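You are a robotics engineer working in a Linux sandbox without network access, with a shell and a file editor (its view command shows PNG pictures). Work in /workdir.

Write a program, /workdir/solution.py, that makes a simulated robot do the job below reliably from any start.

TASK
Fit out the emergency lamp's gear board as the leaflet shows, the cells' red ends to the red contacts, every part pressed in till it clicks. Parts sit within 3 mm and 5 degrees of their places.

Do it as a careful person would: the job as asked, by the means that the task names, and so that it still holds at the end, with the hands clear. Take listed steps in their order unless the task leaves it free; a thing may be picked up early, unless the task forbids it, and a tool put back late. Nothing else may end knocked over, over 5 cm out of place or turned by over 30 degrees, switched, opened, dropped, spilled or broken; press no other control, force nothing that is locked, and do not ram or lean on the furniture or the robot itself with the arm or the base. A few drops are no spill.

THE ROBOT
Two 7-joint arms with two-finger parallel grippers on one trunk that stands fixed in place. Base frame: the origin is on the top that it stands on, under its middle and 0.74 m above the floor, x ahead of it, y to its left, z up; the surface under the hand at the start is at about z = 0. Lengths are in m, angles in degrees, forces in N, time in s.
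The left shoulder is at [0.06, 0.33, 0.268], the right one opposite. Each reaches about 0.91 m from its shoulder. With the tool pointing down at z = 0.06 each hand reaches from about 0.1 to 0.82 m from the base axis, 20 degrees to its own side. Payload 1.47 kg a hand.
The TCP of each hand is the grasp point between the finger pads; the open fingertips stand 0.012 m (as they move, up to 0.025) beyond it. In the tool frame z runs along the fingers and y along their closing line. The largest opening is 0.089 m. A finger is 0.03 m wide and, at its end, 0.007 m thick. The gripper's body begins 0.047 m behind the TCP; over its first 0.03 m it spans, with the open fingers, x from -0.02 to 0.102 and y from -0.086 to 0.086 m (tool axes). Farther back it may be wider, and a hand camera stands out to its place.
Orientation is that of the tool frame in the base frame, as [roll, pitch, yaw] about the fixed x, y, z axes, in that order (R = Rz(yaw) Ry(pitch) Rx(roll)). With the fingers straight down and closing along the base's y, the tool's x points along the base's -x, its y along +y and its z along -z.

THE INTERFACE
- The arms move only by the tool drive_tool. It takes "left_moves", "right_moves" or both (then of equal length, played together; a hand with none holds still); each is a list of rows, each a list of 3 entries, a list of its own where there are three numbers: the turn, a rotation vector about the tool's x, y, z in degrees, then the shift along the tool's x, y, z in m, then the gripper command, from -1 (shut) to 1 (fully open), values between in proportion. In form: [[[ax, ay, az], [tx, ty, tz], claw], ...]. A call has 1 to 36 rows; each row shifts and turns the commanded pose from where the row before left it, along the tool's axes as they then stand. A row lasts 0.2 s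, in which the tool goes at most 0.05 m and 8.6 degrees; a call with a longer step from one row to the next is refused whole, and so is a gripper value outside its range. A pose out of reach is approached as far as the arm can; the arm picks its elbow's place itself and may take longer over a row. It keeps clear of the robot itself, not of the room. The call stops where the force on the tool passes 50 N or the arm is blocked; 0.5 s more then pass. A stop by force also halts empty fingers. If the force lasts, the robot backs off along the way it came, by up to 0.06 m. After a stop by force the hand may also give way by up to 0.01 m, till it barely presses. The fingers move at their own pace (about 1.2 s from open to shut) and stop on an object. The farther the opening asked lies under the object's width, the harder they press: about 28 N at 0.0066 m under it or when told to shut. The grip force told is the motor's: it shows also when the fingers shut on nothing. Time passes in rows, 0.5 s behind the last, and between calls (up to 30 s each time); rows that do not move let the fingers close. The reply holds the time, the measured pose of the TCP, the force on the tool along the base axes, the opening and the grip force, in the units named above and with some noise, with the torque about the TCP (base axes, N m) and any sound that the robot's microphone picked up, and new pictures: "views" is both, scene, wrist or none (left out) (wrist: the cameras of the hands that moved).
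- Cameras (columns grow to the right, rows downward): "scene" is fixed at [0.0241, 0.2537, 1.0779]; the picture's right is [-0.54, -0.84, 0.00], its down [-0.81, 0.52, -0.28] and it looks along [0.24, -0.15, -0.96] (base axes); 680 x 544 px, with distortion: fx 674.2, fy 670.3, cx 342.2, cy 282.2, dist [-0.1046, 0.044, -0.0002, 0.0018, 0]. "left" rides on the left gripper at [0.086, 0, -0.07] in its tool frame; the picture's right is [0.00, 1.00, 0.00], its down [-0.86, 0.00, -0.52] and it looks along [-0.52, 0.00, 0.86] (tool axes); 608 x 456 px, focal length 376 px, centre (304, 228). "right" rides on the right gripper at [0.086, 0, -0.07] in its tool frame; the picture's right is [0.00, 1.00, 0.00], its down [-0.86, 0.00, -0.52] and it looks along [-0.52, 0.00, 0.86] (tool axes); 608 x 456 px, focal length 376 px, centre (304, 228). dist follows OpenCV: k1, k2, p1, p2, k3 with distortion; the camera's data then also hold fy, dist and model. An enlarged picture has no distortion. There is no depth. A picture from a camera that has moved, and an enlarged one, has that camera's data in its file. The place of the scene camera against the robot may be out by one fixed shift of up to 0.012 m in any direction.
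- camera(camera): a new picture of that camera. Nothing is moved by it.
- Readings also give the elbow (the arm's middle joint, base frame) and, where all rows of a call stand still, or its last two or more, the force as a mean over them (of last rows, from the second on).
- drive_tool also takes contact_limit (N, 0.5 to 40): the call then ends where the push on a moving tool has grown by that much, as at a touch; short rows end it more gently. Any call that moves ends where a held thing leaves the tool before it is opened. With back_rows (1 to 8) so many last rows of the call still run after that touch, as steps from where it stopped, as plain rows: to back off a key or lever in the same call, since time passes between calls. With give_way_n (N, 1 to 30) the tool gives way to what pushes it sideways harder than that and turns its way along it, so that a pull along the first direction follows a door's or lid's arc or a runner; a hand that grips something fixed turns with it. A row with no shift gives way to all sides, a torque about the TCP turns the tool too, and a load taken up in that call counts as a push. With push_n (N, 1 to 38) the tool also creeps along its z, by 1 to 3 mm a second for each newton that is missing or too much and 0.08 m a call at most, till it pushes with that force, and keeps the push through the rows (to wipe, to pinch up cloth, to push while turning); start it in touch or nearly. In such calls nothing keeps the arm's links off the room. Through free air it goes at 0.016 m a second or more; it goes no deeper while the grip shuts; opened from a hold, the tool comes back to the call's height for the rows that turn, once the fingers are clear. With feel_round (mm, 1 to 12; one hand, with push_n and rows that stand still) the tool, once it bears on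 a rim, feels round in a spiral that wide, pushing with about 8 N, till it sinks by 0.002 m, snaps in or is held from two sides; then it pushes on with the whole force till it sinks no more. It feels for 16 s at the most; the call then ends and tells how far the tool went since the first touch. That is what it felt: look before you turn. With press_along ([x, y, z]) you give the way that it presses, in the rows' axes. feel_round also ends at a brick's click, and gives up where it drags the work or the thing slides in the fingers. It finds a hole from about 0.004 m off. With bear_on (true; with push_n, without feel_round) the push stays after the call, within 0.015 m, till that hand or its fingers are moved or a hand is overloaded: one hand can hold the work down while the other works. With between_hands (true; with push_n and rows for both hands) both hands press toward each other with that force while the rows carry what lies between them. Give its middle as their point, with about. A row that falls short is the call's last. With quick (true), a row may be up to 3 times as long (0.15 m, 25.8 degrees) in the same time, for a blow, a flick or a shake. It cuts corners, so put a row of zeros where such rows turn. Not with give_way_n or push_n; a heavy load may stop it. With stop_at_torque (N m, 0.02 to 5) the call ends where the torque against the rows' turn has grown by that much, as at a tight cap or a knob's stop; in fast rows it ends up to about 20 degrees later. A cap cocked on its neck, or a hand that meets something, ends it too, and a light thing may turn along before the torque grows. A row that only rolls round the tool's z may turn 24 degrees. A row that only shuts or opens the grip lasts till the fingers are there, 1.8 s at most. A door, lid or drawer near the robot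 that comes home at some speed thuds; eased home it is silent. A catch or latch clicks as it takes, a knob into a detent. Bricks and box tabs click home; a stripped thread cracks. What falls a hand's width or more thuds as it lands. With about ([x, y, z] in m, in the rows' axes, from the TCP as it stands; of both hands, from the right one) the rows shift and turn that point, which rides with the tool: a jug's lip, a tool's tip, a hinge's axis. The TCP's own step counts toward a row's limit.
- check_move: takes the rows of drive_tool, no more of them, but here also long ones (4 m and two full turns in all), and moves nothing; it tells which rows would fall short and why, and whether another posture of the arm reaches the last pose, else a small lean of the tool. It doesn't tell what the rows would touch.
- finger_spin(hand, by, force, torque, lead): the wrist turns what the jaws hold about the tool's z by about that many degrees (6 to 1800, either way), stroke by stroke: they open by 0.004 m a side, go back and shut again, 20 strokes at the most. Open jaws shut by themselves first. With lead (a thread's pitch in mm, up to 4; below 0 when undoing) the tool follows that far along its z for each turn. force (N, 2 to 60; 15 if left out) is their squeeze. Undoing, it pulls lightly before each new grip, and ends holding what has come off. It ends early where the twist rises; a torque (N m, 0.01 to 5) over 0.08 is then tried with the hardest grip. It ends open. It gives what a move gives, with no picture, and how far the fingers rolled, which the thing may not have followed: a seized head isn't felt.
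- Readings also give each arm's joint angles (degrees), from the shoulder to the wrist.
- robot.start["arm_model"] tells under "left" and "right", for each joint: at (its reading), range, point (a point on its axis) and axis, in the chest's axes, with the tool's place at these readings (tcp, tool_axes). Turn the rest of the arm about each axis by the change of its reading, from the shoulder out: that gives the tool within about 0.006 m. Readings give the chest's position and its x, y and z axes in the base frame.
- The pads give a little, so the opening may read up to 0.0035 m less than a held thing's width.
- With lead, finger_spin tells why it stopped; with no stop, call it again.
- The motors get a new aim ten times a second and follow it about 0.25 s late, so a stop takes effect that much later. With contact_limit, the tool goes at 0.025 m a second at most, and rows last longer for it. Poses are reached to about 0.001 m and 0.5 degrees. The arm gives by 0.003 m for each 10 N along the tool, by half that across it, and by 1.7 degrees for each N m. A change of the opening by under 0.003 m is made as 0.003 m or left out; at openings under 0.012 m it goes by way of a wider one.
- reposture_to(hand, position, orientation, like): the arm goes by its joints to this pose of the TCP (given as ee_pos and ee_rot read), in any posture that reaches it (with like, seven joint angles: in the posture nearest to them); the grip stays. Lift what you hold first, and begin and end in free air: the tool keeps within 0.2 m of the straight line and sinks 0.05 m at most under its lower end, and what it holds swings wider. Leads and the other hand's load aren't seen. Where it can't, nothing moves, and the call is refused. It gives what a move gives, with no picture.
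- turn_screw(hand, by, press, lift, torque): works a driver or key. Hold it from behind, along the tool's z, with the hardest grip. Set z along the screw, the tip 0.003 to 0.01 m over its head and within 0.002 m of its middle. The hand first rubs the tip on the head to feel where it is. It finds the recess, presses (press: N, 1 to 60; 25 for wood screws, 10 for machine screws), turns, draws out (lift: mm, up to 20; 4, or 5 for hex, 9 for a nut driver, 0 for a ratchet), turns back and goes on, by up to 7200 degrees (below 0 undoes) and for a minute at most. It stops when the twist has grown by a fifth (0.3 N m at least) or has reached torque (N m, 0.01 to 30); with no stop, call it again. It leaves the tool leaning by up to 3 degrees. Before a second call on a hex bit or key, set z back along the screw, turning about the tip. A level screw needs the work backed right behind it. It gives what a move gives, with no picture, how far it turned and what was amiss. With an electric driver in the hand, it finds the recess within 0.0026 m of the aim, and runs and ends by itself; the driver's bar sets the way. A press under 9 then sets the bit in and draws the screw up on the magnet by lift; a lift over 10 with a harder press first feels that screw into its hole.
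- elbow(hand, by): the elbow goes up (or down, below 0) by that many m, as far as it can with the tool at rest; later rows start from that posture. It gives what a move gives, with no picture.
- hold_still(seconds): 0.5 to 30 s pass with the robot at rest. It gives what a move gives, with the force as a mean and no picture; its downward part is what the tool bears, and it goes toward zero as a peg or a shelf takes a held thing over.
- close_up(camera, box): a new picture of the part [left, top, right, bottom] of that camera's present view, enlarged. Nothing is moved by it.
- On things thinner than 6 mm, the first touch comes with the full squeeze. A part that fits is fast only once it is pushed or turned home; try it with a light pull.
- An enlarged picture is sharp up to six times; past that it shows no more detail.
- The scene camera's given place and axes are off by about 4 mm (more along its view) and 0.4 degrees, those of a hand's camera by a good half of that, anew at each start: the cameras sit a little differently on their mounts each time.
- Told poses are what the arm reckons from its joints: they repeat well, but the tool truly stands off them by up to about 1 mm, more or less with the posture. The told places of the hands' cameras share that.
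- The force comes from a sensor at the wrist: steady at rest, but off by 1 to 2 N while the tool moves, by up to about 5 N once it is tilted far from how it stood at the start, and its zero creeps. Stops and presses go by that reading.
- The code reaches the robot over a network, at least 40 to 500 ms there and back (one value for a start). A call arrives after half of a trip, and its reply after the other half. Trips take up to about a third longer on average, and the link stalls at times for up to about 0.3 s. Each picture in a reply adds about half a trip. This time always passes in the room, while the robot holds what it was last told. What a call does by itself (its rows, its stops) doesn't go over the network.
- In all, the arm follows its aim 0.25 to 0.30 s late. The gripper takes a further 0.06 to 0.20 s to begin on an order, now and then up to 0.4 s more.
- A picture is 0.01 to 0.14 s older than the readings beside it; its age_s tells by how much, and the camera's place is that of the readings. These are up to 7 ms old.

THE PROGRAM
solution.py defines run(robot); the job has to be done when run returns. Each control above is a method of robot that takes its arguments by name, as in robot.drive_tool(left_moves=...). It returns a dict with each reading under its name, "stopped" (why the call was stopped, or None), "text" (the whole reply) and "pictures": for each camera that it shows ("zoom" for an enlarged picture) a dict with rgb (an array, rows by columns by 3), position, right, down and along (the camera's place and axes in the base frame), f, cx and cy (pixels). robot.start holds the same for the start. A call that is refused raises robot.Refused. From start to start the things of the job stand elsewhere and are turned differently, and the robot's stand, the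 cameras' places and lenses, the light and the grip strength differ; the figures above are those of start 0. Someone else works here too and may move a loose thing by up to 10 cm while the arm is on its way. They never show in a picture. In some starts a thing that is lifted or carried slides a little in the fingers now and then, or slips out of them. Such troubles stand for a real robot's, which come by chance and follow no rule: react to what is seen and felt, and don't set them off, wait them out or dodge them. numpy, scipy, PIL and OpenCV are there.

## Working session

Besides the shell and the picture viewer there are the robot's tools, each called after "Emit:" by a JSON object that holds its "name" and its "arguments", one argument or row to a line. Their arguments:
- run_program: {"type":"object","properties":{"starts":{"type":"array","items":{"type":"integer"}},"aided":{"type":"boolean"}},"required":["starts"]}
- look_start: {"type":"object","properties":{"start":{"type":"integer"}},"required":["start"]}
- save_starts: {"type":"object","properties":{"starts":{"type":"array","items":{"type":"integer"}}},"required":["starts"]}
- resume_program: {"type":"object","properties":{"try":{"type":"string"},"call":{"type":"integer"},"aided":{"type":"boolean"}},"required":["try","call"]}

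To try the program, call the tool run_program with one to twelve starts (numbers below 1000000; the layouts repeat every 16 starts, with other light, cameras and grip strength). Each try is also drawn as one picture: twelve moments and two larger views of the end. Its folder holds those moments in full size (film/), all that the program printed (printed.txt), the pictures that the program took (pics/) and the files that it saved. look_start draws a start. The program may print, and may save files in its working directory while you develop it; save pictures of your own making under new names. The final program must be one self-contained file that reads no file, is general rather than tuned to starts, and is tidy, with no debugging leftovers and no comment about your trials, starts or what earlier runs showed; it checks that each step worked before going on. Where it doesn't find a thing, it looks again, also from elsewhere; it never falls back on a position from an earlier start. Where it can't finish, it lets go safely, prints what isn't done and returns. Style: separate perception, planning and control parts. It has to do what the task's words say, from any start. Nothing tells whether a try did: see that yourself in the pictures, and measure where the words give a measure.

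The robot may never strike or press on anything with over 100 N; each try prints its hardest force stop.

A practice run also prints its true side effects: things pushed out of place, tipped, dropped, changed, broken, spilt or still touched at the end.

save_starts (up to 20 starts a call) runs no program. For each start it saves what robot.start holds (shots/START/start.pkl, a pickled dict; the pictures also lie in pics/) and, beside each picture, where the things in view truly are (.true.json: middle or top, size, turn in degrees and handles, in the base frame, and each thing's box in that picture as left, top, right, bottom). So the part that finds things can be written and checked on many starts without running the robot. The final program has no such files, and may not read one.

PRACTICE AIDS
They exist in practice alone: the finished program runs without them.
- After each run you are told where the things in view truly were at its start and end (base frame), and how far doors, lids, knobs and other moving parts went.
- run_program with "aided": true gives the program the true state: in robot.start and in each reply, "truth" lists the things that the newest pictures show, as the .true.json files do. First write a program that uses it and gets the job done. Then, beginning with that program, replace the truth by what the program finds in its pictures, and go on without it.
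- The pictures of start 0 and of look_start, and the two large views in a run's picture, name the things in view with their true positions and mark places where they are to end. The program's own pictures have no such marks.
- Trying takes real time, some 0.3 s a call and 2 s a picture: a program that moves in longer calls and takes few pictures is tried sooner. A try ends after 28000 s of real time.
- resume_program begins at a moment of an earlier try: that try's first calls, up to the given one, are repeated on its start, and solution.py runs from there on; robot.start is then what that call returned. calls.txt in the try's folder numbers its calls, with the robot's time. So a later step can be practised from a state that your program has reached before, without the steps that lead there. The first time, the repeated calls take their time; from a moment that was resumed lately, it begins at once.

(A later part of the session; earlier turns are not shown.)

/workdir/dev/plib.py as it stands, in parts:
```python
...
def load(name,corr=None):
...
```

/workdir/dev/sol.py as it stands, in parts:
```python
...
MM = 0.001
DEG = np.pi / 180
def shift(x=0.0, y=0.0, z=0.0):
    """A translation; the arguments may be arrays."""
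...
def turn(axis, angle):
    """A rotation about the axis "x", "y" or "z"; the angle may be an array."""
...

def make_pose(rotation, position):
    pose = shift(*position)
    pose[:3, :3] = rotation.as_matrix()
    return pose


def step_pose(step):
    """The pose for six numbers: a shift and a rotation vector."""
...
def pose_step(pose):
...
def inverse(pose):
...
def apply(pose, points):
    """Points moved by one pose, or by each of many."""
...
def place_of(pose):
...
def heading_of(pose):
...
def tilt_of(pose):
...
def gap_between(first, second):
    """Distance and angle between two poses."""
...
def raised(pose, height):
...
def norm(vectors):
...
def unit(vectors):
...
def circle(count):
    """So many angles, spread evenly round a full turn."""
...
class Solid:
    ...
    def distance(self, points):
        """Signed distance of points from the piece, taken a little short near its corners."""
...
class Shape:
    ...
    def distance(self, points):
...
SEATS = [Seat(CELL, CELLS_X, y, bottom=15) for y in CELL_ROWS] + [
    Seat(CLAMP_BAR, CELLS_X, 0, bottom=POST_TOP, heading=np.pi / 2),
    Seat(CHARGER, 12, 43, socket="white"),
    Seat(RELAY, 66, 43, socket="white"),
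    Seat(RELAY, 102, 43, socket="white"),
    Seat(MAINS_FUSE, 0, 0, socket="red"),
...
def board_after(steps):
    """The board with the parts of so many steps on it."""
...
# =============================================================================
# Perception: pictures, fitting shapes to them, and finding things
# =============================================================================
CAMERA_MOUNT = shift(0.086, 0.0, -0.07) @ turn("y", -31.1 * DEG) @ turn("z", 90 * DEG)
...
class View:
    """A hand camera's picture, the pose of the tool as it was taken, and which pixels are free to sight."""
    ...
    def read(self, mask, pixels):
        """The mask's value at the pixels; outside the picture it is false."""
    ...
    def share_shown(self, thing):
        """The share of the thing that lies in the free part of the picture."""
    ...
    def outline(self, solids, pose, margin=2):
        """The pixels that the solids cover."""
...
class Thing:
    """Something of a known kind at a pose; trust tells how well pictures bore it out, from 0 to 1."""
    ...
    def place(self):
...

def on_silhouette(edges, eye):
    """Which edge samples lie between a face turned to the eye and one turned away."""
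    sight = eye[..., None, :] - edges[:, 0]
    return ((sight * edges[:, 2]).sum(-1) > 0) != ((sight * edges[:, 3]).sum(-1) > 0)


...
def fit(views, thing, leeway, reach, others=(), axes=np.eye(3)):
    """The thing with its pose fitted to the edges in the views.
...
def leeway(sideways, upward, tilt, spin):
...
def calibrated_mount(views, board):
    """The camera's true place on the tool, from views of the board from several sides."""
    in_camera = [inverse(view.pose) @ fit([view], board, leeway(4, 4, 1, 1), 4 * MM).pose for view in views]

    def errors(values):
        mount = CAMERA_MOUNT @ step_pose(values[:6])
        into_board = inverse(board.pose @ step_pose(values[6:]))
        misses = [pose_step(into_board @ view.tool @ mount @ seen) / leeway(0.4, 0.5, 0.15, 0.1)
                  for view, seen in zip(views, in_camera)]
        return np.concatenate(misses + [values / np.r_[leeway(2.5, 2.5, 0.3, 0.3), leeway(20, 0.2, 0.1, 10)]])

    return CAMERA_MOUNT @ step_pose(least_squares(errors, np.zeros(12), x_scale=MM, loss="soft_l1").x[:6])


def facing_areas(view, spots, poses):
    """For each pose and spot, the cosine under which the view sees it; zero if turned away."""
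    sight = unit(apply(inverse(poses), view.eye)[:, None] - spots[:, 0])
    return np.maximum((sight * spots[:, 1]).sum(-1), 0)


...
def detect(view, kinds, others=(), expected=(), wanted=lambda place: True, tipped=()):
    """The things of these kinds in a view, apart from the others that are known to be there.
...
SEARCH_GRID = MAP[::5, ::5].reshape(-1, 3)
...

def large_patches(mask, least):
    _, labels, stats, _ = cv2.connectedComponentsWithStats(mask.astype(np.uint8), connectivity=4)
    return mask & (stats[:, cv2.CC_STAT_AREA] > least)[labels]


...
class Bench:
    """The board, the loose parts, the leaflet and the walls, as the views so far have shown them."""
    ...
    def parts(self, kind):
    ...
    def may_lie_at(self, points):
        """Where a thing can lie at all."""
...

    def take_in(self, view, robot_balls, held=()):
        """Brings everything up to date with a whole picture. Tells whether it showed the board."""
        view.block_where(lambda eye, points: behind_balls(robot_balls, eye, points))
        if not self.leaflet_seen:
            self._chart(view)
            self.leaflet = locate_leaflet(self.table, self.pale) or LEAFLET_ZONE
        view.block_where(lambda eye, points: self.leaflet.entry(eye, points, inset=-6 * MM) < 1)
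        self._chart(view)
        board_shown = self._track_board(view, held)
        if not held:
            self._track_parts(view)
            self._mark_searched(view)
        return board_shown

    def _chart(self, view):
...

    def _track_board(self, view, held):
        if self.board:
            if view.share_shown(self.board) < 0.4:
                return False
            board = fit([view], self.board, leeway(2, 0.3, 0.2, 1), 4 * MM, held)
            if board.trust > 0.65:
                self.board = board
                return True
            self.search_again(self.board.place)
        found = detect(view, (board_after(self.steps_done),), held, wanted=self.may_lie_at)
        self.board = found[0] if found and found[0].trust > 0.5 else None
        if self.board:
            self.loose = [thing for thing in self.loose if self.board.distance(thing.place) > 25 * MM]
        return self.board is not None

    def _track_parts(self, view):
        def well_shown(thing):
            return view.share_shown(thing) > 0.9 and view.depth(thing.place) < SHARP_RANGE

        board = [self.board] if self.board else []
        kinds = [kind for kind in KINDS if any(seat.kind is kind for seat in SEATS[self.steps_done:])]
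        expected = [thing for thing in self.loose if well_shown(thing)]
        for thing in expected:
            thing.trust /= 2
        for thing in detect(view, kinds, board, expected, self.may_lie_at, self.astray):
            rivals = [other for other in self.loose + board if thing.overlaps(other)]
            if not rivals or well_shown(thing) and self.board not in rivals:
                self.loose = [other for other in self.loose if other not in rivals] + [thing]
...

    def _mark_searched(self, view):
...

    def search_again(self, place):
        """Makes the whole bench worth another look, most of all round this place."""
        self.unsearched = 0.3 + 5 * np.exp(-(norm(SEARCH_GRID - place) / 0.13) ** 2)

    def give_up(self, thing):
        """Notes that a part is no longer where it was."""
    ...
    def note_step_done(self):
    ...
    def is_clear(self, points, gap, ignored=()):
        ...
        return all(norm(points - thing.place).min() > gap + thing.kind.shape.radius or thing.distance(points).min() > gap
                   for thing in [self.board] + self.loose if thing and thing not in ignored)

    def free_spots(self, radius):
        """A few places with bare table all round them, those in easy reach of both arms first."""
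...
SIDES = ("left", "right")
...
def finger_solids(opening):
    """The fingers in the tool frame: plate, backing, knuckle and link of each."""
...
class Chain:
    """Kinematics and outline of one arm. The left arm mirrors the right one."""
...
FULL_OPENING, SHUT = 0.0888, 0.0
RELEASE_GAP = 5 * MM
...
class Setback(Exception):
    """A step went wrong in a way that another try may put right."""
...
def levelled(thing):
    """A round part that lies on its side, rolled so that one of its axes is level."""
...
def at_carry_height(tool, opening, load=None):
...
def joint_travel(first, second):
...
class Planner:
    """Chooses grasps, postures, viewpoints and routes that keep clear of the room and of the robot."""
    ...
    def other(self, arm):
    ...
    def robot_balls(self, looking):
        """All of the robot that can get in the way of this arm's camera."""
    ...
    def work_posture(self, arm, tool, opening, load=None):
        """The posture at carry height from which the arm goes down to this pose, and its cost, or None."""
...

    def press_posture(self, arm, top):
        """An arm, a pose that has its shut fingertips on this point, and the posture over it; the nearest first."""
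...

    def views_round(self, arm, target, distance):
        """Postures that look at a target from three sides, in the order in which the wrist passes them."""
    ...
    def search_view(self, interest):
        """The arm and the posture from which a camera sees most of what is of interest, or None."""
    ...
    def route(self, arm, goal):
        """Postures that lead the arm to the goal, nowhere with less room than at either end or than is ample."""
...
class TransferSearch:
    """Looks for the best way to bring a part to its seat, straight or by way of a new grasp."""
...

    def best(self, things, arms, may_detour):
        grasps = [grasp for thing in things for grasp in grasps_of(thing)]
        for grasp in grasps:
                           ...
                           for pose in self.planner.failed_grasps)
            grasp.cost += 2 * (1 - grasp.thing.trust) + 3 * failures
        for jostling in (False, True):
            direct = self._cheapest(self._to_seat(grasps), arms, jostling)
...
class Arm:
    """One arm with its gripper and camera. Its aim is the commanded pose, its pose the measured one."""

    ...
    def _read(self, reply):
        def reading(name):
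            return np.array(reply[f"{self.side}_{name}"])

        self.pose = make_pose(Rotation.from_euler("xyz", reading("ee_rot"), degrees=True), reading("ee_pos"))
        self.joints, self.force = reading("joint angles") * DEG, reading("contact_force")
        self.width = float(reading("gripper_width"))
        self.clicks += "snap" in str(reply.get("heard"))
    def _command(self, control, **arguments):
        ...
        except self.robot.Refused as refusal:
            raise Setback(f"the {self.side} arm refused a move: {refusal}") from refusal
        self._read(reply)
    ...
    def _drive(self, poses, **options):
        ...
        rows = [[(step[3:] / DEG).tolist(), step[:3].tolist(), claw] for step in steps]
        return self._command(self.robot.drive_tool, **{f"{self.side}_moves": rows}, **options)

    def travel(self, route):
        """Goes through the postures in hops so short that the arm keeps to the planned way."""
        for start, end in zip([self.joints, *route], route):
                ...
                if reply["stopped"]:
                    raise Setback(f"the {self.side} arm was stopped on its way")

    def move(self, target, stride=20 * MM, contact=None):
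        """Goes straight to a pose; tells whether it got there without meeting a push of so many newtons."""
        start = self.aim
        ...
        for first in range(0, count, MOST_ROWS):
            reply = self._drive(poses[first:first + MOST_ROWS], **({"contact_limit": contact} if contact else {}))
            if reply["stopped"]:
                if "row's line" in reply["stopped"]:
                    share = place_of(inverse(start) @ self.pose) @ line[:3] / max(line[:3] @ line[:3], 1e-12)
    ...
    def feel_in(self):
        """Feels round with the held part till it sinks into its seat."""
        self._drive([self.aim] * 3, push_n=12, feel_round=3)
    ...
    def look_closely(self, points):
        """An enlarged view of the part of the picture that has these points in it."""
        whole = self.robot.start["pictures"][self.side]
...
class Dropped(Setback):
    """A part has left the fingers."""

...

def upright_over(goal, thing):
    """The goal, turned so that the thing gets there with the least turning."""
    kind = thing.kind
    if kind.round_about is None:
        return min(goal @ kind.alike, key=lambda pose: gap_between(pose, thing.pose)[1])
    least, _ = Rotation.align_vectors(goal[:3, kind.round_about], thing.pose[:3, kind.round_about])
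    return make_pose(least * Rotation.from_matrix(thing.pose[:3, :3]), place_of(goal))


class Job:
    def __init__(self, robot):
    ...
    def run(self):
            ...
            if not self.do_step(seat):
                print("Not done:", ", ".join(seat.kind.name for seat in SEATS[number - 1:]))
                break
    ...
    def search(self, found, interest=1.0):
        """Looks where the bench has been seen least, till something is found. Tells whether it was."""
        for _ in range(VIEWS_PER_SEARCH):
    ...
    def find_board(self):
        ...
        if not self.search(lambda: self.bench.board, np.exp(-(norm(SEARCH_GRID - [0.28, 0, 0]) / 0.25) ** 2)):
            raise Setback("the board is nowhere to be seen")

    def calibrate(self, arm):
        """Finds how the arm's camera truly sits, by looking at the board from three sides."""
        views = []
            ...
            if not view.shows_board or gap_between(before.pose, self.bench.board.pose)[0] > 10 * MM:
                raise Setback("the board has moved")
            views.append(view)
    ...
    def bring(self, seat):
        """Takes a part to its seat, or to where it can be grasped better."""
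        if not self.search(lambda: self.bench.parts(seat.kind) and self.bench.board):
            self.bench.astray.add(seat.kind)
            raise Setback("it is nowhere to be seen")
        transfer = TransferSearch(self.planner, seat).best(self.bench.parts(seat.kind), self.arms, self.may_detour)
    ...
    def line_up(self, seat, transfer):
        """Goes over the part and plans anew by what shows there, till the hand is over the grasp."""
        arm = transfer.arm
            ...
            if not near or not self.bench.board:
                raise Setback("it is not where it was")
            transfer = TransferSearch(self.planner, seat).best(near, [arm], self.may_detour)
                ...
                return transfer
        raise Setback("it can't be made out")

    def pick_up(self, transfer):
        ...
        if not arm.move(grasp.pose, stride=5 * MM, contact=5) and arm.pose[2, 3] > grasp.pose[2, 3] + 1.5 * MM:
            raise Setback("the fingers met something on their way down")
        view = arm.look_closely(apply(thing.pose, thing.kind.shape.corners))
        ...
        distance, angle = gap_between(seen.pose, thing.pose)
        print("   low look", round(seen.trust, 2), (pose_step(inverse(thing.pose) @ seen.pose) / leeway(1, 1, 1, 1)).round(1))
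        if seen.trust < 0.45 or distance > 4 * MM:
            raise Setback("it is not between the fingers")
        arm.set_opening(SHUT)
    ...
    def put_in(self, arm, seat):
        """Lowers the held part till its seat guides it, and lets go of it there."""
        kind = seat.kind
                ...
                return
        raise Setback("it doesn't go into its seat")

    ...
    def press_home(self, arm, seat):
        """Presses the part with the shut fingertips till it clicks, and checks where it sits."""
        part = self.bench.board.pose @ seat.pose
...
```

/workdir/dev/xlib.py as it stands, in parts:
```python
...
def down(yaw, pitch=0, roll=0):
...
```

View /workdir/pics/a.png

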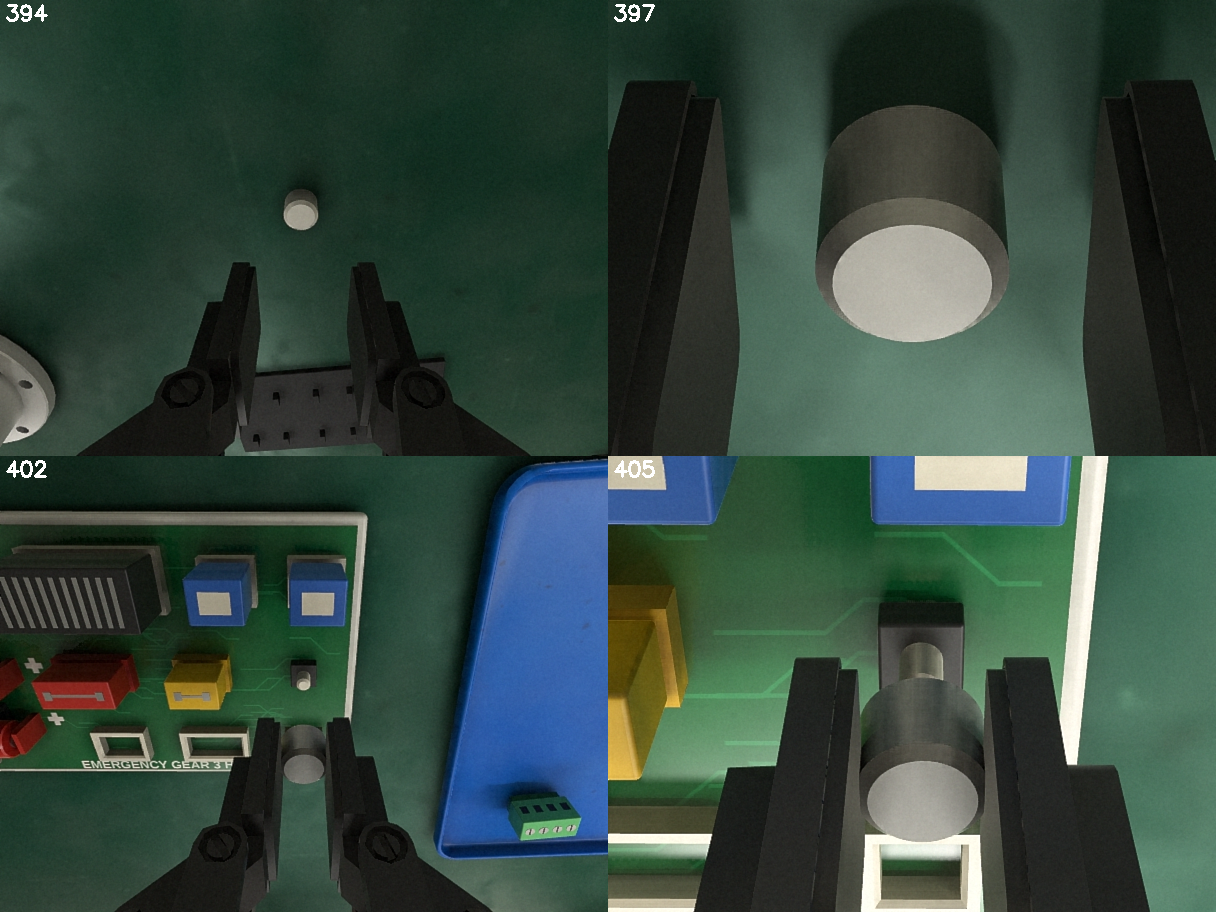

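```bash
cd /workdir && cat > dev/rec.py <<'EOF'
import pickle,copy,time,glob,cv2,numpy as np
def strip(r):
    r=dict(r); r['pictures']={k:{a:b for a,b in p.items() if a!='rgb'} for k,p in (r.get('pictures') or {}).items()}; return r
class Rec:
    def __init__(s,robot): s.r=robot; s.start=robot.start; s.Refused=robot.Refused; s.log=[('start',{},strip(robot.start))]
    def __getattr__(s,name):
        f=getattr(s.r,name)
        def call(**k):
            try: r=f(**k)
            except s.Refused as e: s.log.append((name,k,str(e))); raise
            s.log.append((name,k,strip(r))); return r
        return call
def run(robot,sol):
    R=Rec(robot); sol.NOTE=R; t0=time.time(); c0=time.process_time()
    try: sol.run(R)
    finally:
        pickle.dump(R.log,open('rec.pkl','wb')); print('real',round(time.time()-t0),'cpu',round(time.process_time()-c0))
def folder(n): return glob.glob(f'/workdir/runs/{n:03d}_*')[0]
def reply(n,i,log):
    r=copy.deepcopy(log[i][2])
    for k,p in r['pictures'].items(): p['rgb']=cv2.imread(f'{folder(n)}/pics/{i:03d}_{k}.png')[:,:,::-1].copy()
    return r
def getlog(n): return pickle.load(open(glob.glob(folder(n)+'/**/rec.pkl',recursive=True)[0],'rb'))
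class End(BaseException): pass
class Replay:
    class Refused(Exception): pass
    def __init__(s,n,stop=10**9): s.n=n; s.all=getlog(n); s.log=s.all[:1]; s.start=reply(n,0,s.all); s.stop=stop
    def __getattr__(s,name):
        def call(**k):
            i=len(s.log)
            if i>=min(s.stop,len(s.all)) or s.all[i][0]!=name: raise End((i,name))
            s.log.append(s.all[i])
            if isinstance(s.all[i][2],str): raise s.Refused(s.all[i][2])
            return reply(s.n,i,s.all)
        return call
EOF
cat > build.sh <<'EOF'
#!/bin/bash
# ./build.sh: dev/sol.py only; dev: recording wrapper as solution.py; final: stripped single file
cd /workdir; cat src/*.py > dev/sol.py
cat >> dev/sol.py <<'EOT'

NOTE = None
def note(*a): print("  ", len(NOTE.log) - 1 if NOTE else "", *a)
def diff(a, b): return (pose_step(inverse(a) @ b) / leeway(1, 1, 1, 1)).round(1)
EOT
if [ "$1" == "final" ]; then cat src/*.py | grep -v '^ *note(' > solution.py; fi
if [ "$1" == "dev" ]; then
V=dev/v$(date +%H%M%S).py; cp dev/sol.py $V
cat > solution.py <<EOT
import sys
sys.path.insert(0, '/workdir/dev')
import rec, $(basename $V .py) as sol
def run(robot):
    print('version', sol.__name__); rec.run(robot, sol)
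EOT
fi
EOF
cat > src/50_control.py <<'EOF'
# =============================================================================
# Control: moving an arm, feeling, and taking pictures
# =============================================================================

MOST_ROWS = 32


class Dropped(Setback):
    """A part has left the fingers."""

    def __init__(self, thing):
        super().__init__("it slipped out of the fingers")
        self.thing = thing


class Arm:
    """One arm with its gripper and camera. Its aim is the commanded pose, its pose the measured one."""

    def __init__(self, robot, side):
        self.robot, self.side, self.chain = robot, side, Chain(side, robot.start)
        self.mount, self.calibrated = CAMERA_MOUNT, False
        self.opening = FULL_OPENING
        self.load = None      # the part that it holds, in the tool frame
        self.at_work = True   # away from its parking place
        self.clicks = 0
        self._read(robot.start)
        self.aim = self.pose

    @property
    def held(self):
        return replace(self.load, pose=self.pose @ self.load.pose)

    def _read(self, reply):
        def reading(name):
            return np.array(reply[f"{self.side}_{name}"])

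        self.pose = make_pose(Rotation.from_euler("xyz", reading("ee_rot"), degrees=True), reading("ee_pos"))
        self.joints, self.force = reading("joint angles") * DEG, reading("contact_force")
        self.width = float(reading("gripper_width"))
        self.clicks += "snap" in str(reply.get("heard"))

    def _command(self, control, **arguments):
        try:
            reply = control(**arguments)
        except self.robot.Refused as refusal:
            raise Setback(f"the {self.side} arm refused a move: {refusal}") from refusal
        self._read(reply)
        note("stopped", reply["stopped"][:150], self.width) if reply["stopped"] and "row's line" not in reply["stopped"] else None
        note("heard", reply["heard"]) if reply.get("heard") and reply["heard"] != "snap" else None
        if reply["stopped"]:
            self.aim = self.pose
        if self.load and self.width < 4 * MM:
            lost, self.load = self.held, None
            raise Dropped(lost)
        return reply

    def _drive(self, poses, **options):
        claw = float(np.clip(2 * self.opening / FULL_OPENING - 1, -1, 1))
        steps = [pose_step(inverse(first) @ second) for first, second in zip([self.aim, *poses], poses)]
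        self.aim = poses[-1]
        rows = [[(step[3:] / DEG).tolist(), step[:3].tolist(), claw] for step in steps]
        return self._command(self.robot.drive_tool, **{f"{self.side}_moves": rows}, **options)

    def _halted(self):
        """Raises the setback for a move that ended early; by then the fingers may be shutting on nothing."""
        self._drive([self.aim] * 3)
        raise Setback(f"the {self.side} arm was stopped on its way")

    def travel(self, route):
        """Goes through the postures in hops so short that the arm keeps to the planned way."""
        for start, end in zip([self.joints, *route], route):
            hops = int(np.ceil(max(np.abs((end - start) / DEG / ([45] * 6 + [120])).max(), 1)))
            for joints in np.linspace(start, end, hops + 1)[1:]:
                target = self.chain.tool(joints)
                angles = Rotation.from_matrix(target[:3, :3]).as_euler("xyz", degrees=True)
                if self._command(self.robot.reposture_to, hand=self.side, position=place_of(target).tolist(),
                                 orientation=angles.tolist(), like=(joints / DEG).tolist())["stopped"]:
                    self._halted()
                self.aim = target

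    def move(self, target, stride=20 * MM, contact=None):
        """Goes straight to a pose; tells whether it got there without meeting a push of so many newtons."""
        start = self.aim
        line = pose_step(inverse(start) @ target)
        count = int(np.ceil(max(norm(line[:3]) / stride, norm(line[3:]) / (5 * DEG), 1)))
        poses = [start @ step_pose(line * (k + 1) / count) for k in range(count)]
        for first in range(0, count, MOST_ROWS):
            stopped = self._drive(poses[first:first + MOST_ROWS], **({"contact_limit": contact} if contact else {}))["stopped"]
            if stopped and "row's line" in stopped:
                share = place_of(inverse(start) @ self.pose) @ line[:3] / max(line[:3] @ line[:3], 1e-12)
                self.aim = start @ step_pose(line * np.clip(share, 0, 1))
                return False
            if stopped:
                self._halted()
        return True

    def rise(self, above=0.0):
        """Goes straight up to carry height, or so much above it."""
        target = raised(at_carry_height(self.aim, self.width, self.load), above)
        if target[2, 3] > self.aim[2, 3] + 1 * MM:
            self.move(target)

    def set_opening(self, opening):
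        if opening != self.opening:
            self.opening = opening
            self._drive([self.aim])

    def let_go(self):
        thing, self.load = self.held, None
        self.set_opening(self.width + RELEASE_GAP)
        return thing

    def press(self, most_force, most_travel):
        """From a touch, pushes down step by step till a click, the force or the travel ends it.

        The arm yields toward its shoulder as it pushes, so the aim leans that way to keep the push straight.
        """
        self._drive([self.aim] * 2)
        clicks, top, rest_force = self.clicks, self.pose[2, 3], self.force
        inward = unit((self.chain.shoulder - place_of(self.aim)) * [1, 1, 0])
        push = np.zeros(3)
        while self.clicks == clicks and push[2] < most_force and top - self.pose[2, 3] < most_travel:
            step = 1.2 * MM * inward * (push[2] > 2) + push * [1, 1, 0] / 5000 - [0, 0, 3 * MM]
            if self._drive([shift(*step) @ self.aim] * 3)["stopped"] or self.pose[2, 3] - self.aim[2, 3] > 35 * MM:
                break
            push = self.force - rest_force
        note("press", round(1000 * (top - self.pose[2, 3]), 1), push.round(1), self.clicks - clicks)
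        self.move(make_pose(Rotation.from_matrix(self.aim[:3, :3]), place_of(self.pose)))

    def feel_in(self):
        """Feels round with the held part till it sinks into its seat."""
        self._drive([self.aim] * 3, push_n=12, feel_round=3)
        self.aim = self.pose

    def _view(self, picture):
        view = View(picture, place_of(self.pose), self.mount)
        margin = int((1 if self.calibrated else 3) * MM * view.focal / 0.11)
        view.free &= ~view.outline(finger_solids(self.width), view.tool, margin)
        return view

    def first_view(self):
        return self._view(self.robot.start["pictures"][self.side])

    def look(self):
        picture = self._drive([self.aim], views="wrist")["pictures"][self.side]
        return self._view(picture)

    def look_closely(self, points):
        """An enlarged view of the part of the picture that has these points in it."""
        whole = self.robot.start["pictures"][self.side]
        size = np.array(whole["rgb"].shape[1::-1])
        local = apply(inverse(self.pose @ self.mount), points)
        pixels = [whole["cx"], whole["cy"]] + whole["f"] * local[:, :2] / np.maximum(local[:, 2:], 0.02)
        half = size / 2 * np.clip(((np.ptp(pixels, axis=0) + 50) / size).max(), 0.25, 1)
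        middle = np.clip((pixels.min(0) + pixels.max(0)) / 2, half, size - half)
        box = np.r_[middle - half, middle + half].astype(int).tolist()
        return self._view(self.robot.close_up(camera=self.side, box=box)["pictures"]["zoom"])


EOF
cat > src/60_job.py <<'EOF'
# =============================================================================
# The job
# =============================================================================

TRIES_PER_STEP = 12
VIEWS_PER_SEARCH = 24
HOVER = 6 * MM  # over the height at which a part may first meet the board
FIRM_PUSH, GENTLE_PUSH = 40, 7  # newtons


class Job:
    """Works through the leaflet's steps, trying a step afresh whenever something goes wrong in it."""

    def __init__(self, robot):
        self.arms = [Arm(robot, side) for side in SIDES]
        self.bench = Bench()
        self.planner = Planner(self.bench, self.arms, robot.start["pictures"]["scene"]["position"])
        self.active = self.arms[0]  # the arm that moved last
        self.in_seat = False        # the present step's part lies in its seat
        self.may_detour = True      # it has not been set down for a better grasp yet
        self.clicks_before = 0
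        self.silent_presses = 0

    @property
    def clicked(self):
        return sum(arm.clicks for arm in self.arms) > self.clicks_before

    def run(self):
        for arm in self.arms:
            self.bench.take_in(arm.first_view(), self.planner.robot_balls(arm))
        for number, seat in enumerate(SEATS, 1):
            if not self.do_step(seat):
                print("Not done:", ", ".join(left.kind.name for left in SEATS[number - 1:]))
                break
            print(f"{number}. The {seat.kind.name} is home.")
        self.park(self.active)

    def do_step(self, seat):
        self.in_seat, self.may_detour, self.silent_presses = False, True, 0
        self.clicks_before = sum(arm.clicks for arm in self.arms)
        for _ in range(TRIES_PER_STEP):
            try:
                self.free_hands()
                self.find_board()
                if not self.in_seat:
                    self.bring(seat)
                if self.in_seat:
                    self.press_home(seat)
                    self.bench.note_step_done()
                    return True
            except Setback as setback:
                print(f"Setback with the {seat.kind.name}: {setback}.")
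                note("at")
                if isinstance(setback, Dropped):
                    self.bench.give_up(setback.thing)
        return False

    # ----- getting about and looking -----

    def park(self, arm):
        if arm.at_work:
            arm.rise()
            arm.travel(self.planner.route(arm, self.planner.parked[arm]))
            arm.at_work = False

    def go(self, arm, joints):
        self.park(self.planner.other(arm))
        self.active, arm.at_work = arm, True
        arm.rise()
        if joint_travel(arm.joints, joints) > 0.5 * DEG:
            arm.travel(self.planner.route(arm, joints))

    def look(self, arm, busy_with=()):
        view = arm.look()
        self.bench.take_in(view, self.planner.robot_balls(arm), busy_with)
        return view

    def search(self, found, interest=1.0):
        """Looks where the bench has been seen least, till something is found. Tells whether it was."""
        for _ in range(VIEWS_PER_SEARCH):
            choice = not found() and self.planner.search_view(self.bench.worth_searching() * interest)
            if not choice:
                break
            arm, joints = choice
            self.go(arm, joints)
            arm.set_opening(FULL_OPENING)
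            self.look(arm)
            note("search", arm.side, [(t.kind.name[:4], round(float(t.trust), 1)) for t in self.bench.loose if t.kind is SEATS[self.bench.steps_done].kind])
        return bool(found())

    def find_board(self):
        if not self.bench.leaflet_seen and self.bench.steps_done == 0:
            self.search(lambda: self.bench.leaflet_seen, nearness([0.45, 0, 0], [0.1, 0.35, 1]))
        if not self.search(lambda: self.bench.board, nearness([0.28, 0, 0], 0.25)):
            raise Setback("the board is nowhere to be seen")

    def calibrate(self, arm):
        """Finds how the arm's camera truly sits, by looking at the board from three sides."""
        views = []
        for joints in self.planner.views_round(arm, self.bench.board.place, 0.26):
            self.go(arm, joints)
            arm.set_opening(FULL_OPENING)
            before = self.bench.board
            views.append(self.look(arm))
            if not self.bench.board or norm(self.bench.board.place - before.place) > 12 * MM:
                raise Setback("the board has moved")
        if len(views) == 3:
            arm.mount = calibrated_mount(views, self.bench.board)
            note("mount", diff(CAMERA_MOUNT, arm.mount))
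        arm.calibrated = True

    # ----- fetching a part -----

    def bring(self, seat):
        """Takes a part to its seat, or to where it can be grasped better."""
        if not self.search(lambda: self.bench.parts(seat.kind) and self.bench.board):
            self.bench.astray.add(seat.kind)
            raise Setback("it is nowhere to be seen")
        transfer = TransferSearch(self.planner, seat).best(self.bench.parts(seat.kind), self.arms, self.may_detour)
        if not transfer.arm.calibrated:
            self.calibrate(transfer.arm)
        transfer = self.line_up(seat, transfer)
        if self.bench.lies_in(seat, transfer.grasp.thing):
            self.bench.loose.remove(transfer.grasp.thing)
            self.in_seat = True
            return
        self.pick_up(transfer)
        self.go(transfer.arm, transfer.over_goal)
        if transfer.to_seat:
            self.put_in(transfer.arm, seat)
        else:
            self.set_down(transfer.arm, transfer.goal)
            self.may_detour = False

    def line_up(self, seat, transfer):
        """Goes over the part and plans anew by what shows there, till the hand is over the grasp."""
        arm = transfer.arm
        for _ in range(3):
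            self.go(arm, transfer.over_part)
            arm.set_opening(transfer.opening)
            expected = transfer.grasp.thing
            self.look(arm)
            if expected in self.bench.loose:
                self.bench.give_up(expected)
            near = [thing for thing in self.bench.parts(seat.kind) if norm(thing.place - expected.place) < 20 * MM]
            if not near or not self.bench.board:
                raise Setback("it is not where it was")
            transfer = TransferSearch(self.planner, seat).best(near, [arm], self.may_detour, keep_to=arm.aim)
            if np.abs(transfer.over_part - arm.joints).max() < 25 * DEG:
                return transfer
            note("replan", ((transfer.over_part - arm.joints) / DEG).round(), round(transfer.cost, 1))
        raise Setback("it can't be made out")

    def pick_up(self, transfer):
        arm, grasp, thing = transfer.arm, transfer.grasp, transfer.grasp.thing
        note("pick", arm.side, (thing.place / MM).round(1), round(heading_of(thing.pose) / DEG), round(tilt_of(thing.pose) / DEG), round(thing.trust, 2), "lean", round(grasp.lean / DEG), "cost", round(transfer.cost, 1), transfer.to_seat)
        arm.move(at_carry_height(grasp.pose, transfer.opening))
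        arm.set_opening(transfer.opening)
        self.planner.failed_grasps.append(grasp.pose)
        if not arm.move(grasp.pose, stride=5 * MM, contact=5) and arm.pose[2, 3] > grasp.pose[2, 3] + 2.5 * MM:
            raise Setback("the fingers met something on their way down")
        view = arm.look_closely(apply(thing.pose, thing.kind.shape.corners))
        seen = fit([view], thing, leeway(1, 0.7, 1.5, 2), 2 * MM, self.bench.things_besides(thing))
        note("low look", round(seen.trust, 2), diff(thing.pose, seen.pose))
        if seen.trust < 0.45 or norm(seen.place - thing.place) > 4 * MM:
            raise Setback("it is not between the fingers")
        arm.set_opening(SHUT)
        if not -4 * MM < arm.width - grasp.width < 1.5 * MM:
            width = arm.width
            arm.set_opening(transfer.opening)
            raise Setback(f"the fingers closed to {width / MM:.1f} mm, not to {grasp.width / MM:.1f} mm")
        self.planner.failed_grasps.pop()
        self.bench.loose.remove(thing)
        arm.load = replace(seen, pose=between_pads(inverse(arm.pose) @ seen.pose, inverse(grasp.hold)))
        arm.rise()

    def set_down(self, arm, goal):
        arm.move(goal @ inverse(arm.load.pose), stride=3 * MM, contact=3)
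        self.bench.give_up(arm.let_go())
        arm.set_opening(min(arm.width + 10 * MM, FULL_OPENING))
        arm.rise()

    def free_hands(self):
        """Sets a part that is still in the fingers down on bare table."""
        arm = self.active
        if arm.load:
            goal, joints = self.planner.resting_place(arm)
            self.go(arm, joints)
            self.set_down(arm, goal)

    # ----- putting it in -----

    def tool_at_seat(self, arm, seat):
        return upright_over(self.bench.board.pose @ seat.pose, arm.held) @ inverse(arm.load.pose)

    def put_in(self, arm, seat):
        """Lowers the held part till its seat guides it, and lets go of it there."""
        kind = seat.kind
        for _ in range(3):
            arm.load = load_in(self.look(arm, [arm.held]), arm.load)
            if not self.bench.board:
                raise Setback("the board has moved")
            target = raised(self.tool_at_seat(arm, seat), kind.let_go_at)
            joints = self.planner.posture_over(arm, target)
            if np.abs(joints - arm.joints).max() < 25 * DEG and norm((place_of(target) - place_of(arm.pose))[:2]) < 20 * MM:
                break
            self.go(arm, joints)
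        arm.move(at_carry_height(target, arm.width, arm.load))
        for attempt in range(4):
            height = self.lower_into(arm, seat)
            if height > kind.guided_from and attempt > 0:
                arm.feel_in()
                height = arm.pose[2, 3] - self.tool_at_seat(arm, seat)[2, 3]
                note("felt", round(height / MM, 1))
            if height <= kind.guided_from or self.clicked:
                arm.let_go()
                self.in_seat = True
                return
        raise Setback("it doesn't go into its seat")

    def lower_into(self, arm, seat):
        """Sights the held part and its seat from just above, and goes down. Gives the height at which it stops."""
        kind = seat.kind
        arm.move(raised(self.tool_at_seat(arm, seat), kind.lead_in + HOVER), stride=5 * MM, contact=4)
        surroundings = apply(self.bench.board.pose @ seat.pose, kind.shape.corners + np.sign(kind.shape.corners) * [12 * MM, 12 * MM, 0])
        view = arm.look_closely(np.r_[apply(arm.held.pose, kind.shape.corners), surroundings])
        arm.load = load_in(view, arm.load)
        board = fit([view], self.bench.board, leeway(1, 0.3, 0.15, 0.3), 2 * MM, [arm.held])
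        note("board", round(board.trust, 2), diff(self.bench.board.pose, board.pose), "lag", diff(arm.aim, arm.pose))
        if board.trust < 0.5:
            raise Setback("the board has moved")
        self.bench.board = board
        target = self.tool_at_seat(arm, seat)
        arm.move(raised(target, kind.lead_in + HOVER / 2), contact=6)
        note("lag", diff(arm.aim, arm.pose))
        arm.move(raised(target, kind.let_go_at), stride=2 * MM, contact=4)
        height = arm.pose[2, 3] - target[2, 3]
        note("touch", round(height / MM, 1), diff(target, arm.pose), arm.force)
        if kind.guided_from < height < kind.lead_in - 1 * MM:
            arm.press(GENTLE_PUSH, height - kind.guided_from)
        return arm.pose[2, 3] - target[2, 3]

    def press_home(self, seat):
        """Presses the part with the shut fingertips till it clicks, and checks where it sits."""
        def seated():
            return Thing(seat.kind, self.bench.board.pose @ seat.pose)

        top = apply(seated().pose, [0, 0, seat.kind.shape.size[2] / 2])
        arm, tool, joints = self.planner.press_posture(self.active, top)
        self.go(arm, joints)
        arm.set_opening(SHUT)
        before = seated()
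        self.look(arm, [before])
        if not self.bench.board or norm(seated().place - before.place) > 4 * MM:
            raise Setback("the board has moved")
        tool = shift(*(seated().place - before.place)) @ tool
        if not self.clicked:
            arm.move(raised(tool, -3 * MM), stride=4 * MM, contact=3)
            height = arm.pose[2, 3] - tool[2, 3]
            note("top", round(height / MM, 1))
            if -2 * MM < height < seat.kind.guided_from + 2 * MM:
                arm.press(FIRM_PUSH, height + 4 * MM)
        arm.rise(10 * MM)
        view = self.look(arm, [seated()])
        if not self.bench.board:
            raise Setback("the board has moved")
        seen = fit([view], seated(), leeway(1, 0.5, 1, 2), 2 * MM, [self.bench.board])
        note("check", round(seen.trust, 2), diff(seated().pose, seen.pose), self.clicked)
        self.silent_presses += not self.clicked
        in_place = seen.trust > 0.5 and norm(seen.place - seated().place) < 2 * MM
        if not self.clicked and not in_place:
            self.in_seat = False
            self.bench.give_up(seen)
            raise Setback("it is not in its seat")
        if not self.clicked and self.silent_presses < 3:
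            raise Setback("it has not clicked")


def run(robot):
    Job(robot).run()
EOF
python - <<'EOF'
p='src/30_perception.py'; s=open(p).read()
s=s.replace('''    in_camera = [inverse(view.pose) @ fit([view], board, leeway(4, 4, 1, 1), 4 * MM).pose for view in views]
''','''    board = replace(board, pose=shift(*board.place[:2]) @ turn("z", heading_of(board.pose)))
    in_camera = [inverse(view.pose) @ fit([view], board, leeway(4, 4, 1, 1), 4 * MM).pose for view in views]
''')
s=s.replace('''def facing_areas(''','''def load_in(view, load):
    """The held part, in the tool frame, as the view shows it. If it has slid, it is sought farther afield."""
    doubt = np.array([1.5 * MM, 0.4 * MM, 1.0 * MM, 0.5 * DEG, 2 * DEG, 0.5 * DEG])

    def tried(along, down, pitch):
        guess = replace(load, pose=view.tool @ shift(along * MM, 0, 0.02 + down * MM) @ turn("y", pitch * DEG) @ shift(z=-0.02) @ load.pose)
        return fit([view], guess, doubt, 2.5 * MM, axes=view.tool[:3, :3])

    seen = tried(0, 0, 0)
    note("load", round(seen.trust, 2), diff(np.eye(4), inverse(view.tool) @ seen.pose @ inverse(load.pose)))
    if seen.trust < 0.8:
        slid = max(itertools.starmap(tried, itertools.product((-5, 0, 5), (0, 5), (-12, 0, 12))), key=lambda thing: thing.trust)
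        seen = slid if slid.trust > max(seen.trust + 0.15, 0.65) else seen
        note("slid?", round(slid.trust, 2), diff(np.eye(4), inverse(view.tool) @ slid.pose @ inverse(load.pose)))
    return replace(seen, pose=inverse(view.tool) @ seen.pose) if seen.trust > 0.55 else load


def between_pads(seen, planned):
    """A part's pose in the tool frame once the pads have centred and squared it."""
    pitch = Rotation.from_matrix(seen[:3, :3] @ planned[:3, :3].T).as_rotvec()[1]
    pose = turn("y", pitch) @ planned
    pose[:3, 3] = seen[0, 3], 0.0, seen[2, 3]
    return pose


def facing_areas(''')
open(p,'w').write(s)

p='src/35_bench.py'; s=open(p).read()
s=s.replace('''def large_patches(''','''def nearness(place, spread):
    """For each point of the search grid, 1 at the place, falling off round it."""
    return np.exp(-norm((SEARCH_GRID - place) / spread) ** 2)


def large_patches(''')
s=s.replace("0.3 + 5 * np.exp(-(norm(SEARCH_GRID - place) / 0.13) ** 2)","0.3 + 5 * nearness(place, 0.13)")
s=s.replace('''    def take_in(self, view, robot_balls, held=()):
        """Brings everything up to date with a whole picture. Tells whether it showed the board."""''','''    def things_besides(self, *things):
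        return [other for other in [self.board] + self.loose if other and other not in things]

    def lies_in(self, seat, thing):
        """Whether a part lies so in its seat that a push takes it home."""
        home = upright_over(self.board.pose @ seat.pose, thing)
        offset = thing.place - place_of(home)
        return norm(offset[:2]) < 2 * MM and offset[2] < seat.kind.guided_from and gap_between(home, thing.pose)[1] < 5 * DEG

    def take_in(self, view, robot_balls, busy_with=()):
        """Brings everything up to date with a whole picture; while a part is in work, only the board."""''')
s=s.replace('''        board_shown = self._track_board(view, held)
        if not held:
            self._track_parts(view)
            self._mark_searched(view)
        return board_shown
''','''        self._track_board(view, busy_with)
        if not busy_with:
            self._track_parts(view)
            self._mark_searched(view)
''')
old=s[s.index("    def _track_board"):s.index("    def _track_parts")]
s=s.replace(old,'''    def _track_board(self, view, others):
        if self.board:
            if view.share_shown(self.board) < (0.15 if others else 0.4):
                return
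            board = fit([view], self.board, leeway(2, 0.3, 0.2, 1), 4 * MM, others)
            if board.trust > 0.65:
                self.board = board
                return
            note("board lost", round(board.trust, 2), view.share_shown(self.board))
            self.search_again(self.board.place)
        found = detect(view, (board_after(self.steps_done),), others, wanted=self.may_lie_at)
        self.board = found[0] if found and found[0].trust > 0.5 else None
        if self.board:
            self.loose = [thing for thing in self.loose if self.board.distance(thing.place) > 25 * MM]

''')
s=s.replace('''    def search_again(self, place):''','''    def worth_searching(self):
        return self.unsearched * self.may_lie_at(SEARCH_GRID) * (SEARCH_GRID[:, :2] < self.walls + 0.1).all(1)

    def search_again(self, place):''')
s=s.replace("for thing in [self.board] + self.loose if thing and thing not in ignored)","for thing in self.things_besides(*ignored))")
open(p,'w').write(s)

p='src/30_perception.py'; s=open(p).read()
s=s.replace('''def on_silhouette(''','''def upright_over(goal, thing):
    """The goal, turned so that the thing gets there with the least turning."""
    kind = thing.kind
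    if kind.round_about is None:
        return min(goal @ kind.alike, key=lambda pose: gap_between(pose, thing.pose)[1])
    least, _ = Rotation.align_vectors(goal[:3, kind.round_about], thing.pose[:3, kind.round_about])
    return make_pose(least * Rotation.from_matrix(thing.pose[:3, :3]), place_of(goal))


def on_silhouette(''')
open(p,'w').write(s)

p='src/45_planner.py'; s=open(p).read()
s=s.replace('''    def press_posture(''','''    def posture_over(self, arm, tool):
        """The posture from which the arm can lower its load to this pose and let go of it there."""
        posture = self.work_posture(arm, tool, arm.width + RELEASE_GAP, arm.load)
        if not posture:
            raise Setback("it can't be brought there as it is held")
        return posture[0]

    def resting_place(self, arm):
        """A pose on bare table for the part that the arm holds, and the posture over it."""
        held, options = arm.held, []
        upward = levelled(held)[2, :3]
        level, _ = Rotation.align_vectors([0, 0, 1], levelled(held)[:3, np.abs(upward).argmax()] * np.sign(upward[np.abs(upward).argmax()]))
        pose = make_pose(level * Rotation.from_matrix(held.pose[:3, :3]), (0, 0, 0))
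        pose = raised(pose, -apply(pose, held.kind.shape.corners)[:, 2].min())
        for spot, heading in itertools.product(self.bench.free_spots(held.kind.shape.radius + 25 * MM), circle(8)):
            goal = shift(*spot) @ turn("z", heading) @ pose
            posture = self.work_posture(arm, goal @ inverse(arm.load.pose), arm.width, arm.load)
            if posture:
                options.append((posture[1] + joint_travel(arm.joints, posture[0]), goal, posture[0]))
        if not options:
            raise Setback("there is no room to set it down")
        return min(options, key=lambda option: option[0])[1:]

    def press_posture(''')
s=s.replace('''    def best(self, things, arms, may_detour):
''','''    def best(self, things, arms, may_detour, keep_to=None):
        """The best transfer of one of the things; a hand that is already over one keeps to its pose if it can."""
''')
s=s.replace('''            grasp.cost += 2 * (1 - grasp.thing.trust) + 3 * failures
''','''            turns_away = keep_to is not None and gap_between(grasp.pose, keep_to)[1] > 20 * DEG
            grasp.cost += 2 * (1 - grasp.thing.trust) + 3 * failures + 2 * turns_away
''')
open(p,'w').write(s)
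EOF
./build.sh dev
```

```text
(no output)
```

Emit:
{"name": "run_program", "arguments": {
  "starts": [14],
  "aided": true
}}

```text
start 14: the program ran to its end; ended at 865 s after 501 calls; force stops 0; side effects: none; picture: runs/021_start14/film.png
truly, at the start (base frame, m): gear board middle [0.38, 0.031, 0.022], turned -96.0 degrees; charger module middle [0.394, -0.312, 0.019], turned -92.0 degrees; plug-in relay middle [0.399, -0.197, 0.019], turned -91.0 degrees; plug-in relay middle [0.323, -0.334, 0.019], turned -94.0 degrees; mains fuse middle [0.33, -0.2, 0.016], turned -90.0 degrees; battery fuse middle [0.26, -0.27, 0.016], turned -95.0 degrees; narrow terminal block middle [0.255, -0.333, 0.015], turned -88.0 degrees; medium terminal block middle [0.326, -0.268, 0.015], turned -97.0 degrees; wide terminal block middle [0.261, -0.198, 0.015], turned -87.0 degrees; battery cell middle [0.47, 0.228, 0.009], turned -12.0 degrees; battery cell middle [0.076, 0.187, 0.009], turned -67.0 degrees; battery cell middle [0.176, 0.024, 0.009], turned -2.0 degrees; cell clamp bar middle [0.471, 0.34, 0.005], turned -93.0 degrees; test button cap middle [0.306, 0.433, 0.007], turned 9.0 degrees; leaflet middle [0.608, -0.036, 0.133], turned -90.0 degrees; component tray middle [0.326, -0.264, 0.006], turned -92.0 degrees
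truly, at the end (base frame, m): gear board middle [0.378, 0.03, 0.022], turned -97.0 degrees; charger module middle [0.419, 0.013, 0.026], turned -97.0 degrees; plug-in relay middle [0.413, -0.04, 0.026], turned -97.0 degrees; plug-in relay middle [0.408, -0.076, 0.026], turned -97.0 degrees; mains fuse middle [0.378, 0.03, 0.023], turned -97.0 degrees; battery fuse middle [0.372, -0.019, 0.023], turned -97.0 degrees; narrow terminal block middle [0.324, -0.061, 0.022], turned -95.0 degrees; medium terminal block middle [0.335, 0.034, 0.022], turned 83.0 degrees; wide terminal block middle [0.329, -0.015, 0.022], turned -97.0 degrees; battery cell middle [0.356, 0.109, 0.024], turned -97.0 degrees; battery cell middle [0.387, 0.105, 0.024], turned -97.0 degrees; battery cell middle [0.418, 0.101, 0.024], turned -97.0 degrees; cell clamp bar middle [0.387, 0.105, 0.038], turned -97.0 degrees; test button cap middle [0.366, -0.066, 0.025], turned -71.0 degrees
inal block: it can't be made out.
   392 at
   398 pick right [201.2 -50.9  10.9] -6 0 0.74 lean 0 cost 1.3 True
   401 low look 0.82 [-0.2  0.2  0.1 -0.1  0.6  0. ]
   405 load 0.67 [ 0.   0.  -0.3  0.  -0.   0. ]
   405 slid? 0.67 [-4.3  0.   4.5  0.  -2.   0. ]
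   408 load 0.9 [ 0.1  0.  -0.1  0.  -0.1  0. ]
   408 board 0.98 [-0.3 -0.3 -0.2  0.   0.  -0.1] lag [-0.6 -0.5 -0.3  0.1 -0.  -0. ]
   409 lag [-0.2 -0.5 -0.4  0.1 -0.1 -0.1]
   410 touch 1.2 [ 0.1  0.4 -1.2  0.1 -0.1 -0.1] [-0.2 -0.2  0.9]
   416 top 1.1
   421 press 1.3 [-2.  -1.9 19.2] 1
   424 check 0.76 [ 0.1 -0.  -0.1 -0.2  0.2 -0.5] True
11. The medium terminal block is home.
   427 pick right [ 260.3 -198.1   14. ] -88 0 0.99 lean 0 cost 0.9 True
   430 low look 0.92 [-0.3  0.   0.3  0.  -0.   0.6]
   434 load 0.91 [ 0.  -0.  -0.2 -0.  -0.4  0. ]
   437 load 0.78 [ 0.1 -0.  -0.1  0.   0.1 -0. ]
   437 slid? 0.78 [-4.2  0.   4.6 -0.  -1.6  0. ]
   439 load 0.79 [ 0.   0.  -0.  -0.   0.1  0. ]
   439 slid? 0.79 [ 0.   0.  -0.  -0.   0.1  0. ]
   442 load 0.99 [ 0.  -0.  -0.  -0.1  0.2  0.1]
   442 board 0.96 [-0.1  0.1 -0.   0.   0.1 -0. ] lag [ 0.3 -0.2  0.3 -0.   0.   0. ]
   443 lag [ 0.4 -0.3  0.  -0.   0.1  0.1]
   444 touch 3.9 [ 0.3 -0.4 -3.9 -0.   0.   0.1] [-0.3 -0.3  0. ]
   446 press 2.6 [0.1 0.1 0.3] 0
   453 top 1.2
   457 press 1.3 [-2.4 -2.  15. ] 1
   460 check 0.72 [ 0.2 -0.1 -0.1 -0.2  0.  -0.8] True
12. The wide terminal block is home.
   465 pick left [ 254.8 -334.1   16.1] 92 0 0.97 lean 0 cost 1.0 True
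   468 low look 1.0 [-0.3 -0.  -0.4  0.1  0.5 -0.2]
   473 load 0.85 [ 0.1 -0.  -0.2  0.1  0.1 -0. ]
   476 load 0.88 [ 0.1  0.  -0.1 -0.  -0.2 -0. ]
   476 board 0.91 [ 0.4 -0.2 -0.   0.   0.  -0. ] lag [ 0.3  0.   0.3  0.   0.  -0.1]
   477 lag [-0.1 -0.5  0.5  0.1 -0.1 -0.1]
   478 touch 5.4 [ 0.3 -0.8 -5.4  0.  -0.1 -0.1] [-0.5  0.4  0.6]
   480 load 0.9 [ 0.1 -0.  -0.1 -0.  -0.1  0. ]
   480 board 0.89 [-0.3  0.1 -0.1  0.   0.  -0. ] lag [ 0.4  0.4  0.2  0.  -0.1 -0.1]
   481 lag [ 0.3 -0.6  0.  -0.  -0.1 -0.1]
   482 touch 5.5 [ 0.8 -0.3 -5.5 -0.  -0.1 -0.1] [-0.3 -0.2  0.4]
   483 stopped stopped in row 3 (left hand): it sank and bears again, or is held from two sides; the commanded pose is now the measured one 0.016
   483 felt 2.8
Setback with the narrow terminal block: the board has moved.
   488 at
   491 top 1.1
   496 press 1.4 [-1.4  1.2 17.6] 1
   499 check 0.72 [-0.2 -0.1  0.   0.2  0.1  1.1] True
13. The narrow terminal block is home.
real 1041 cpu 49
```

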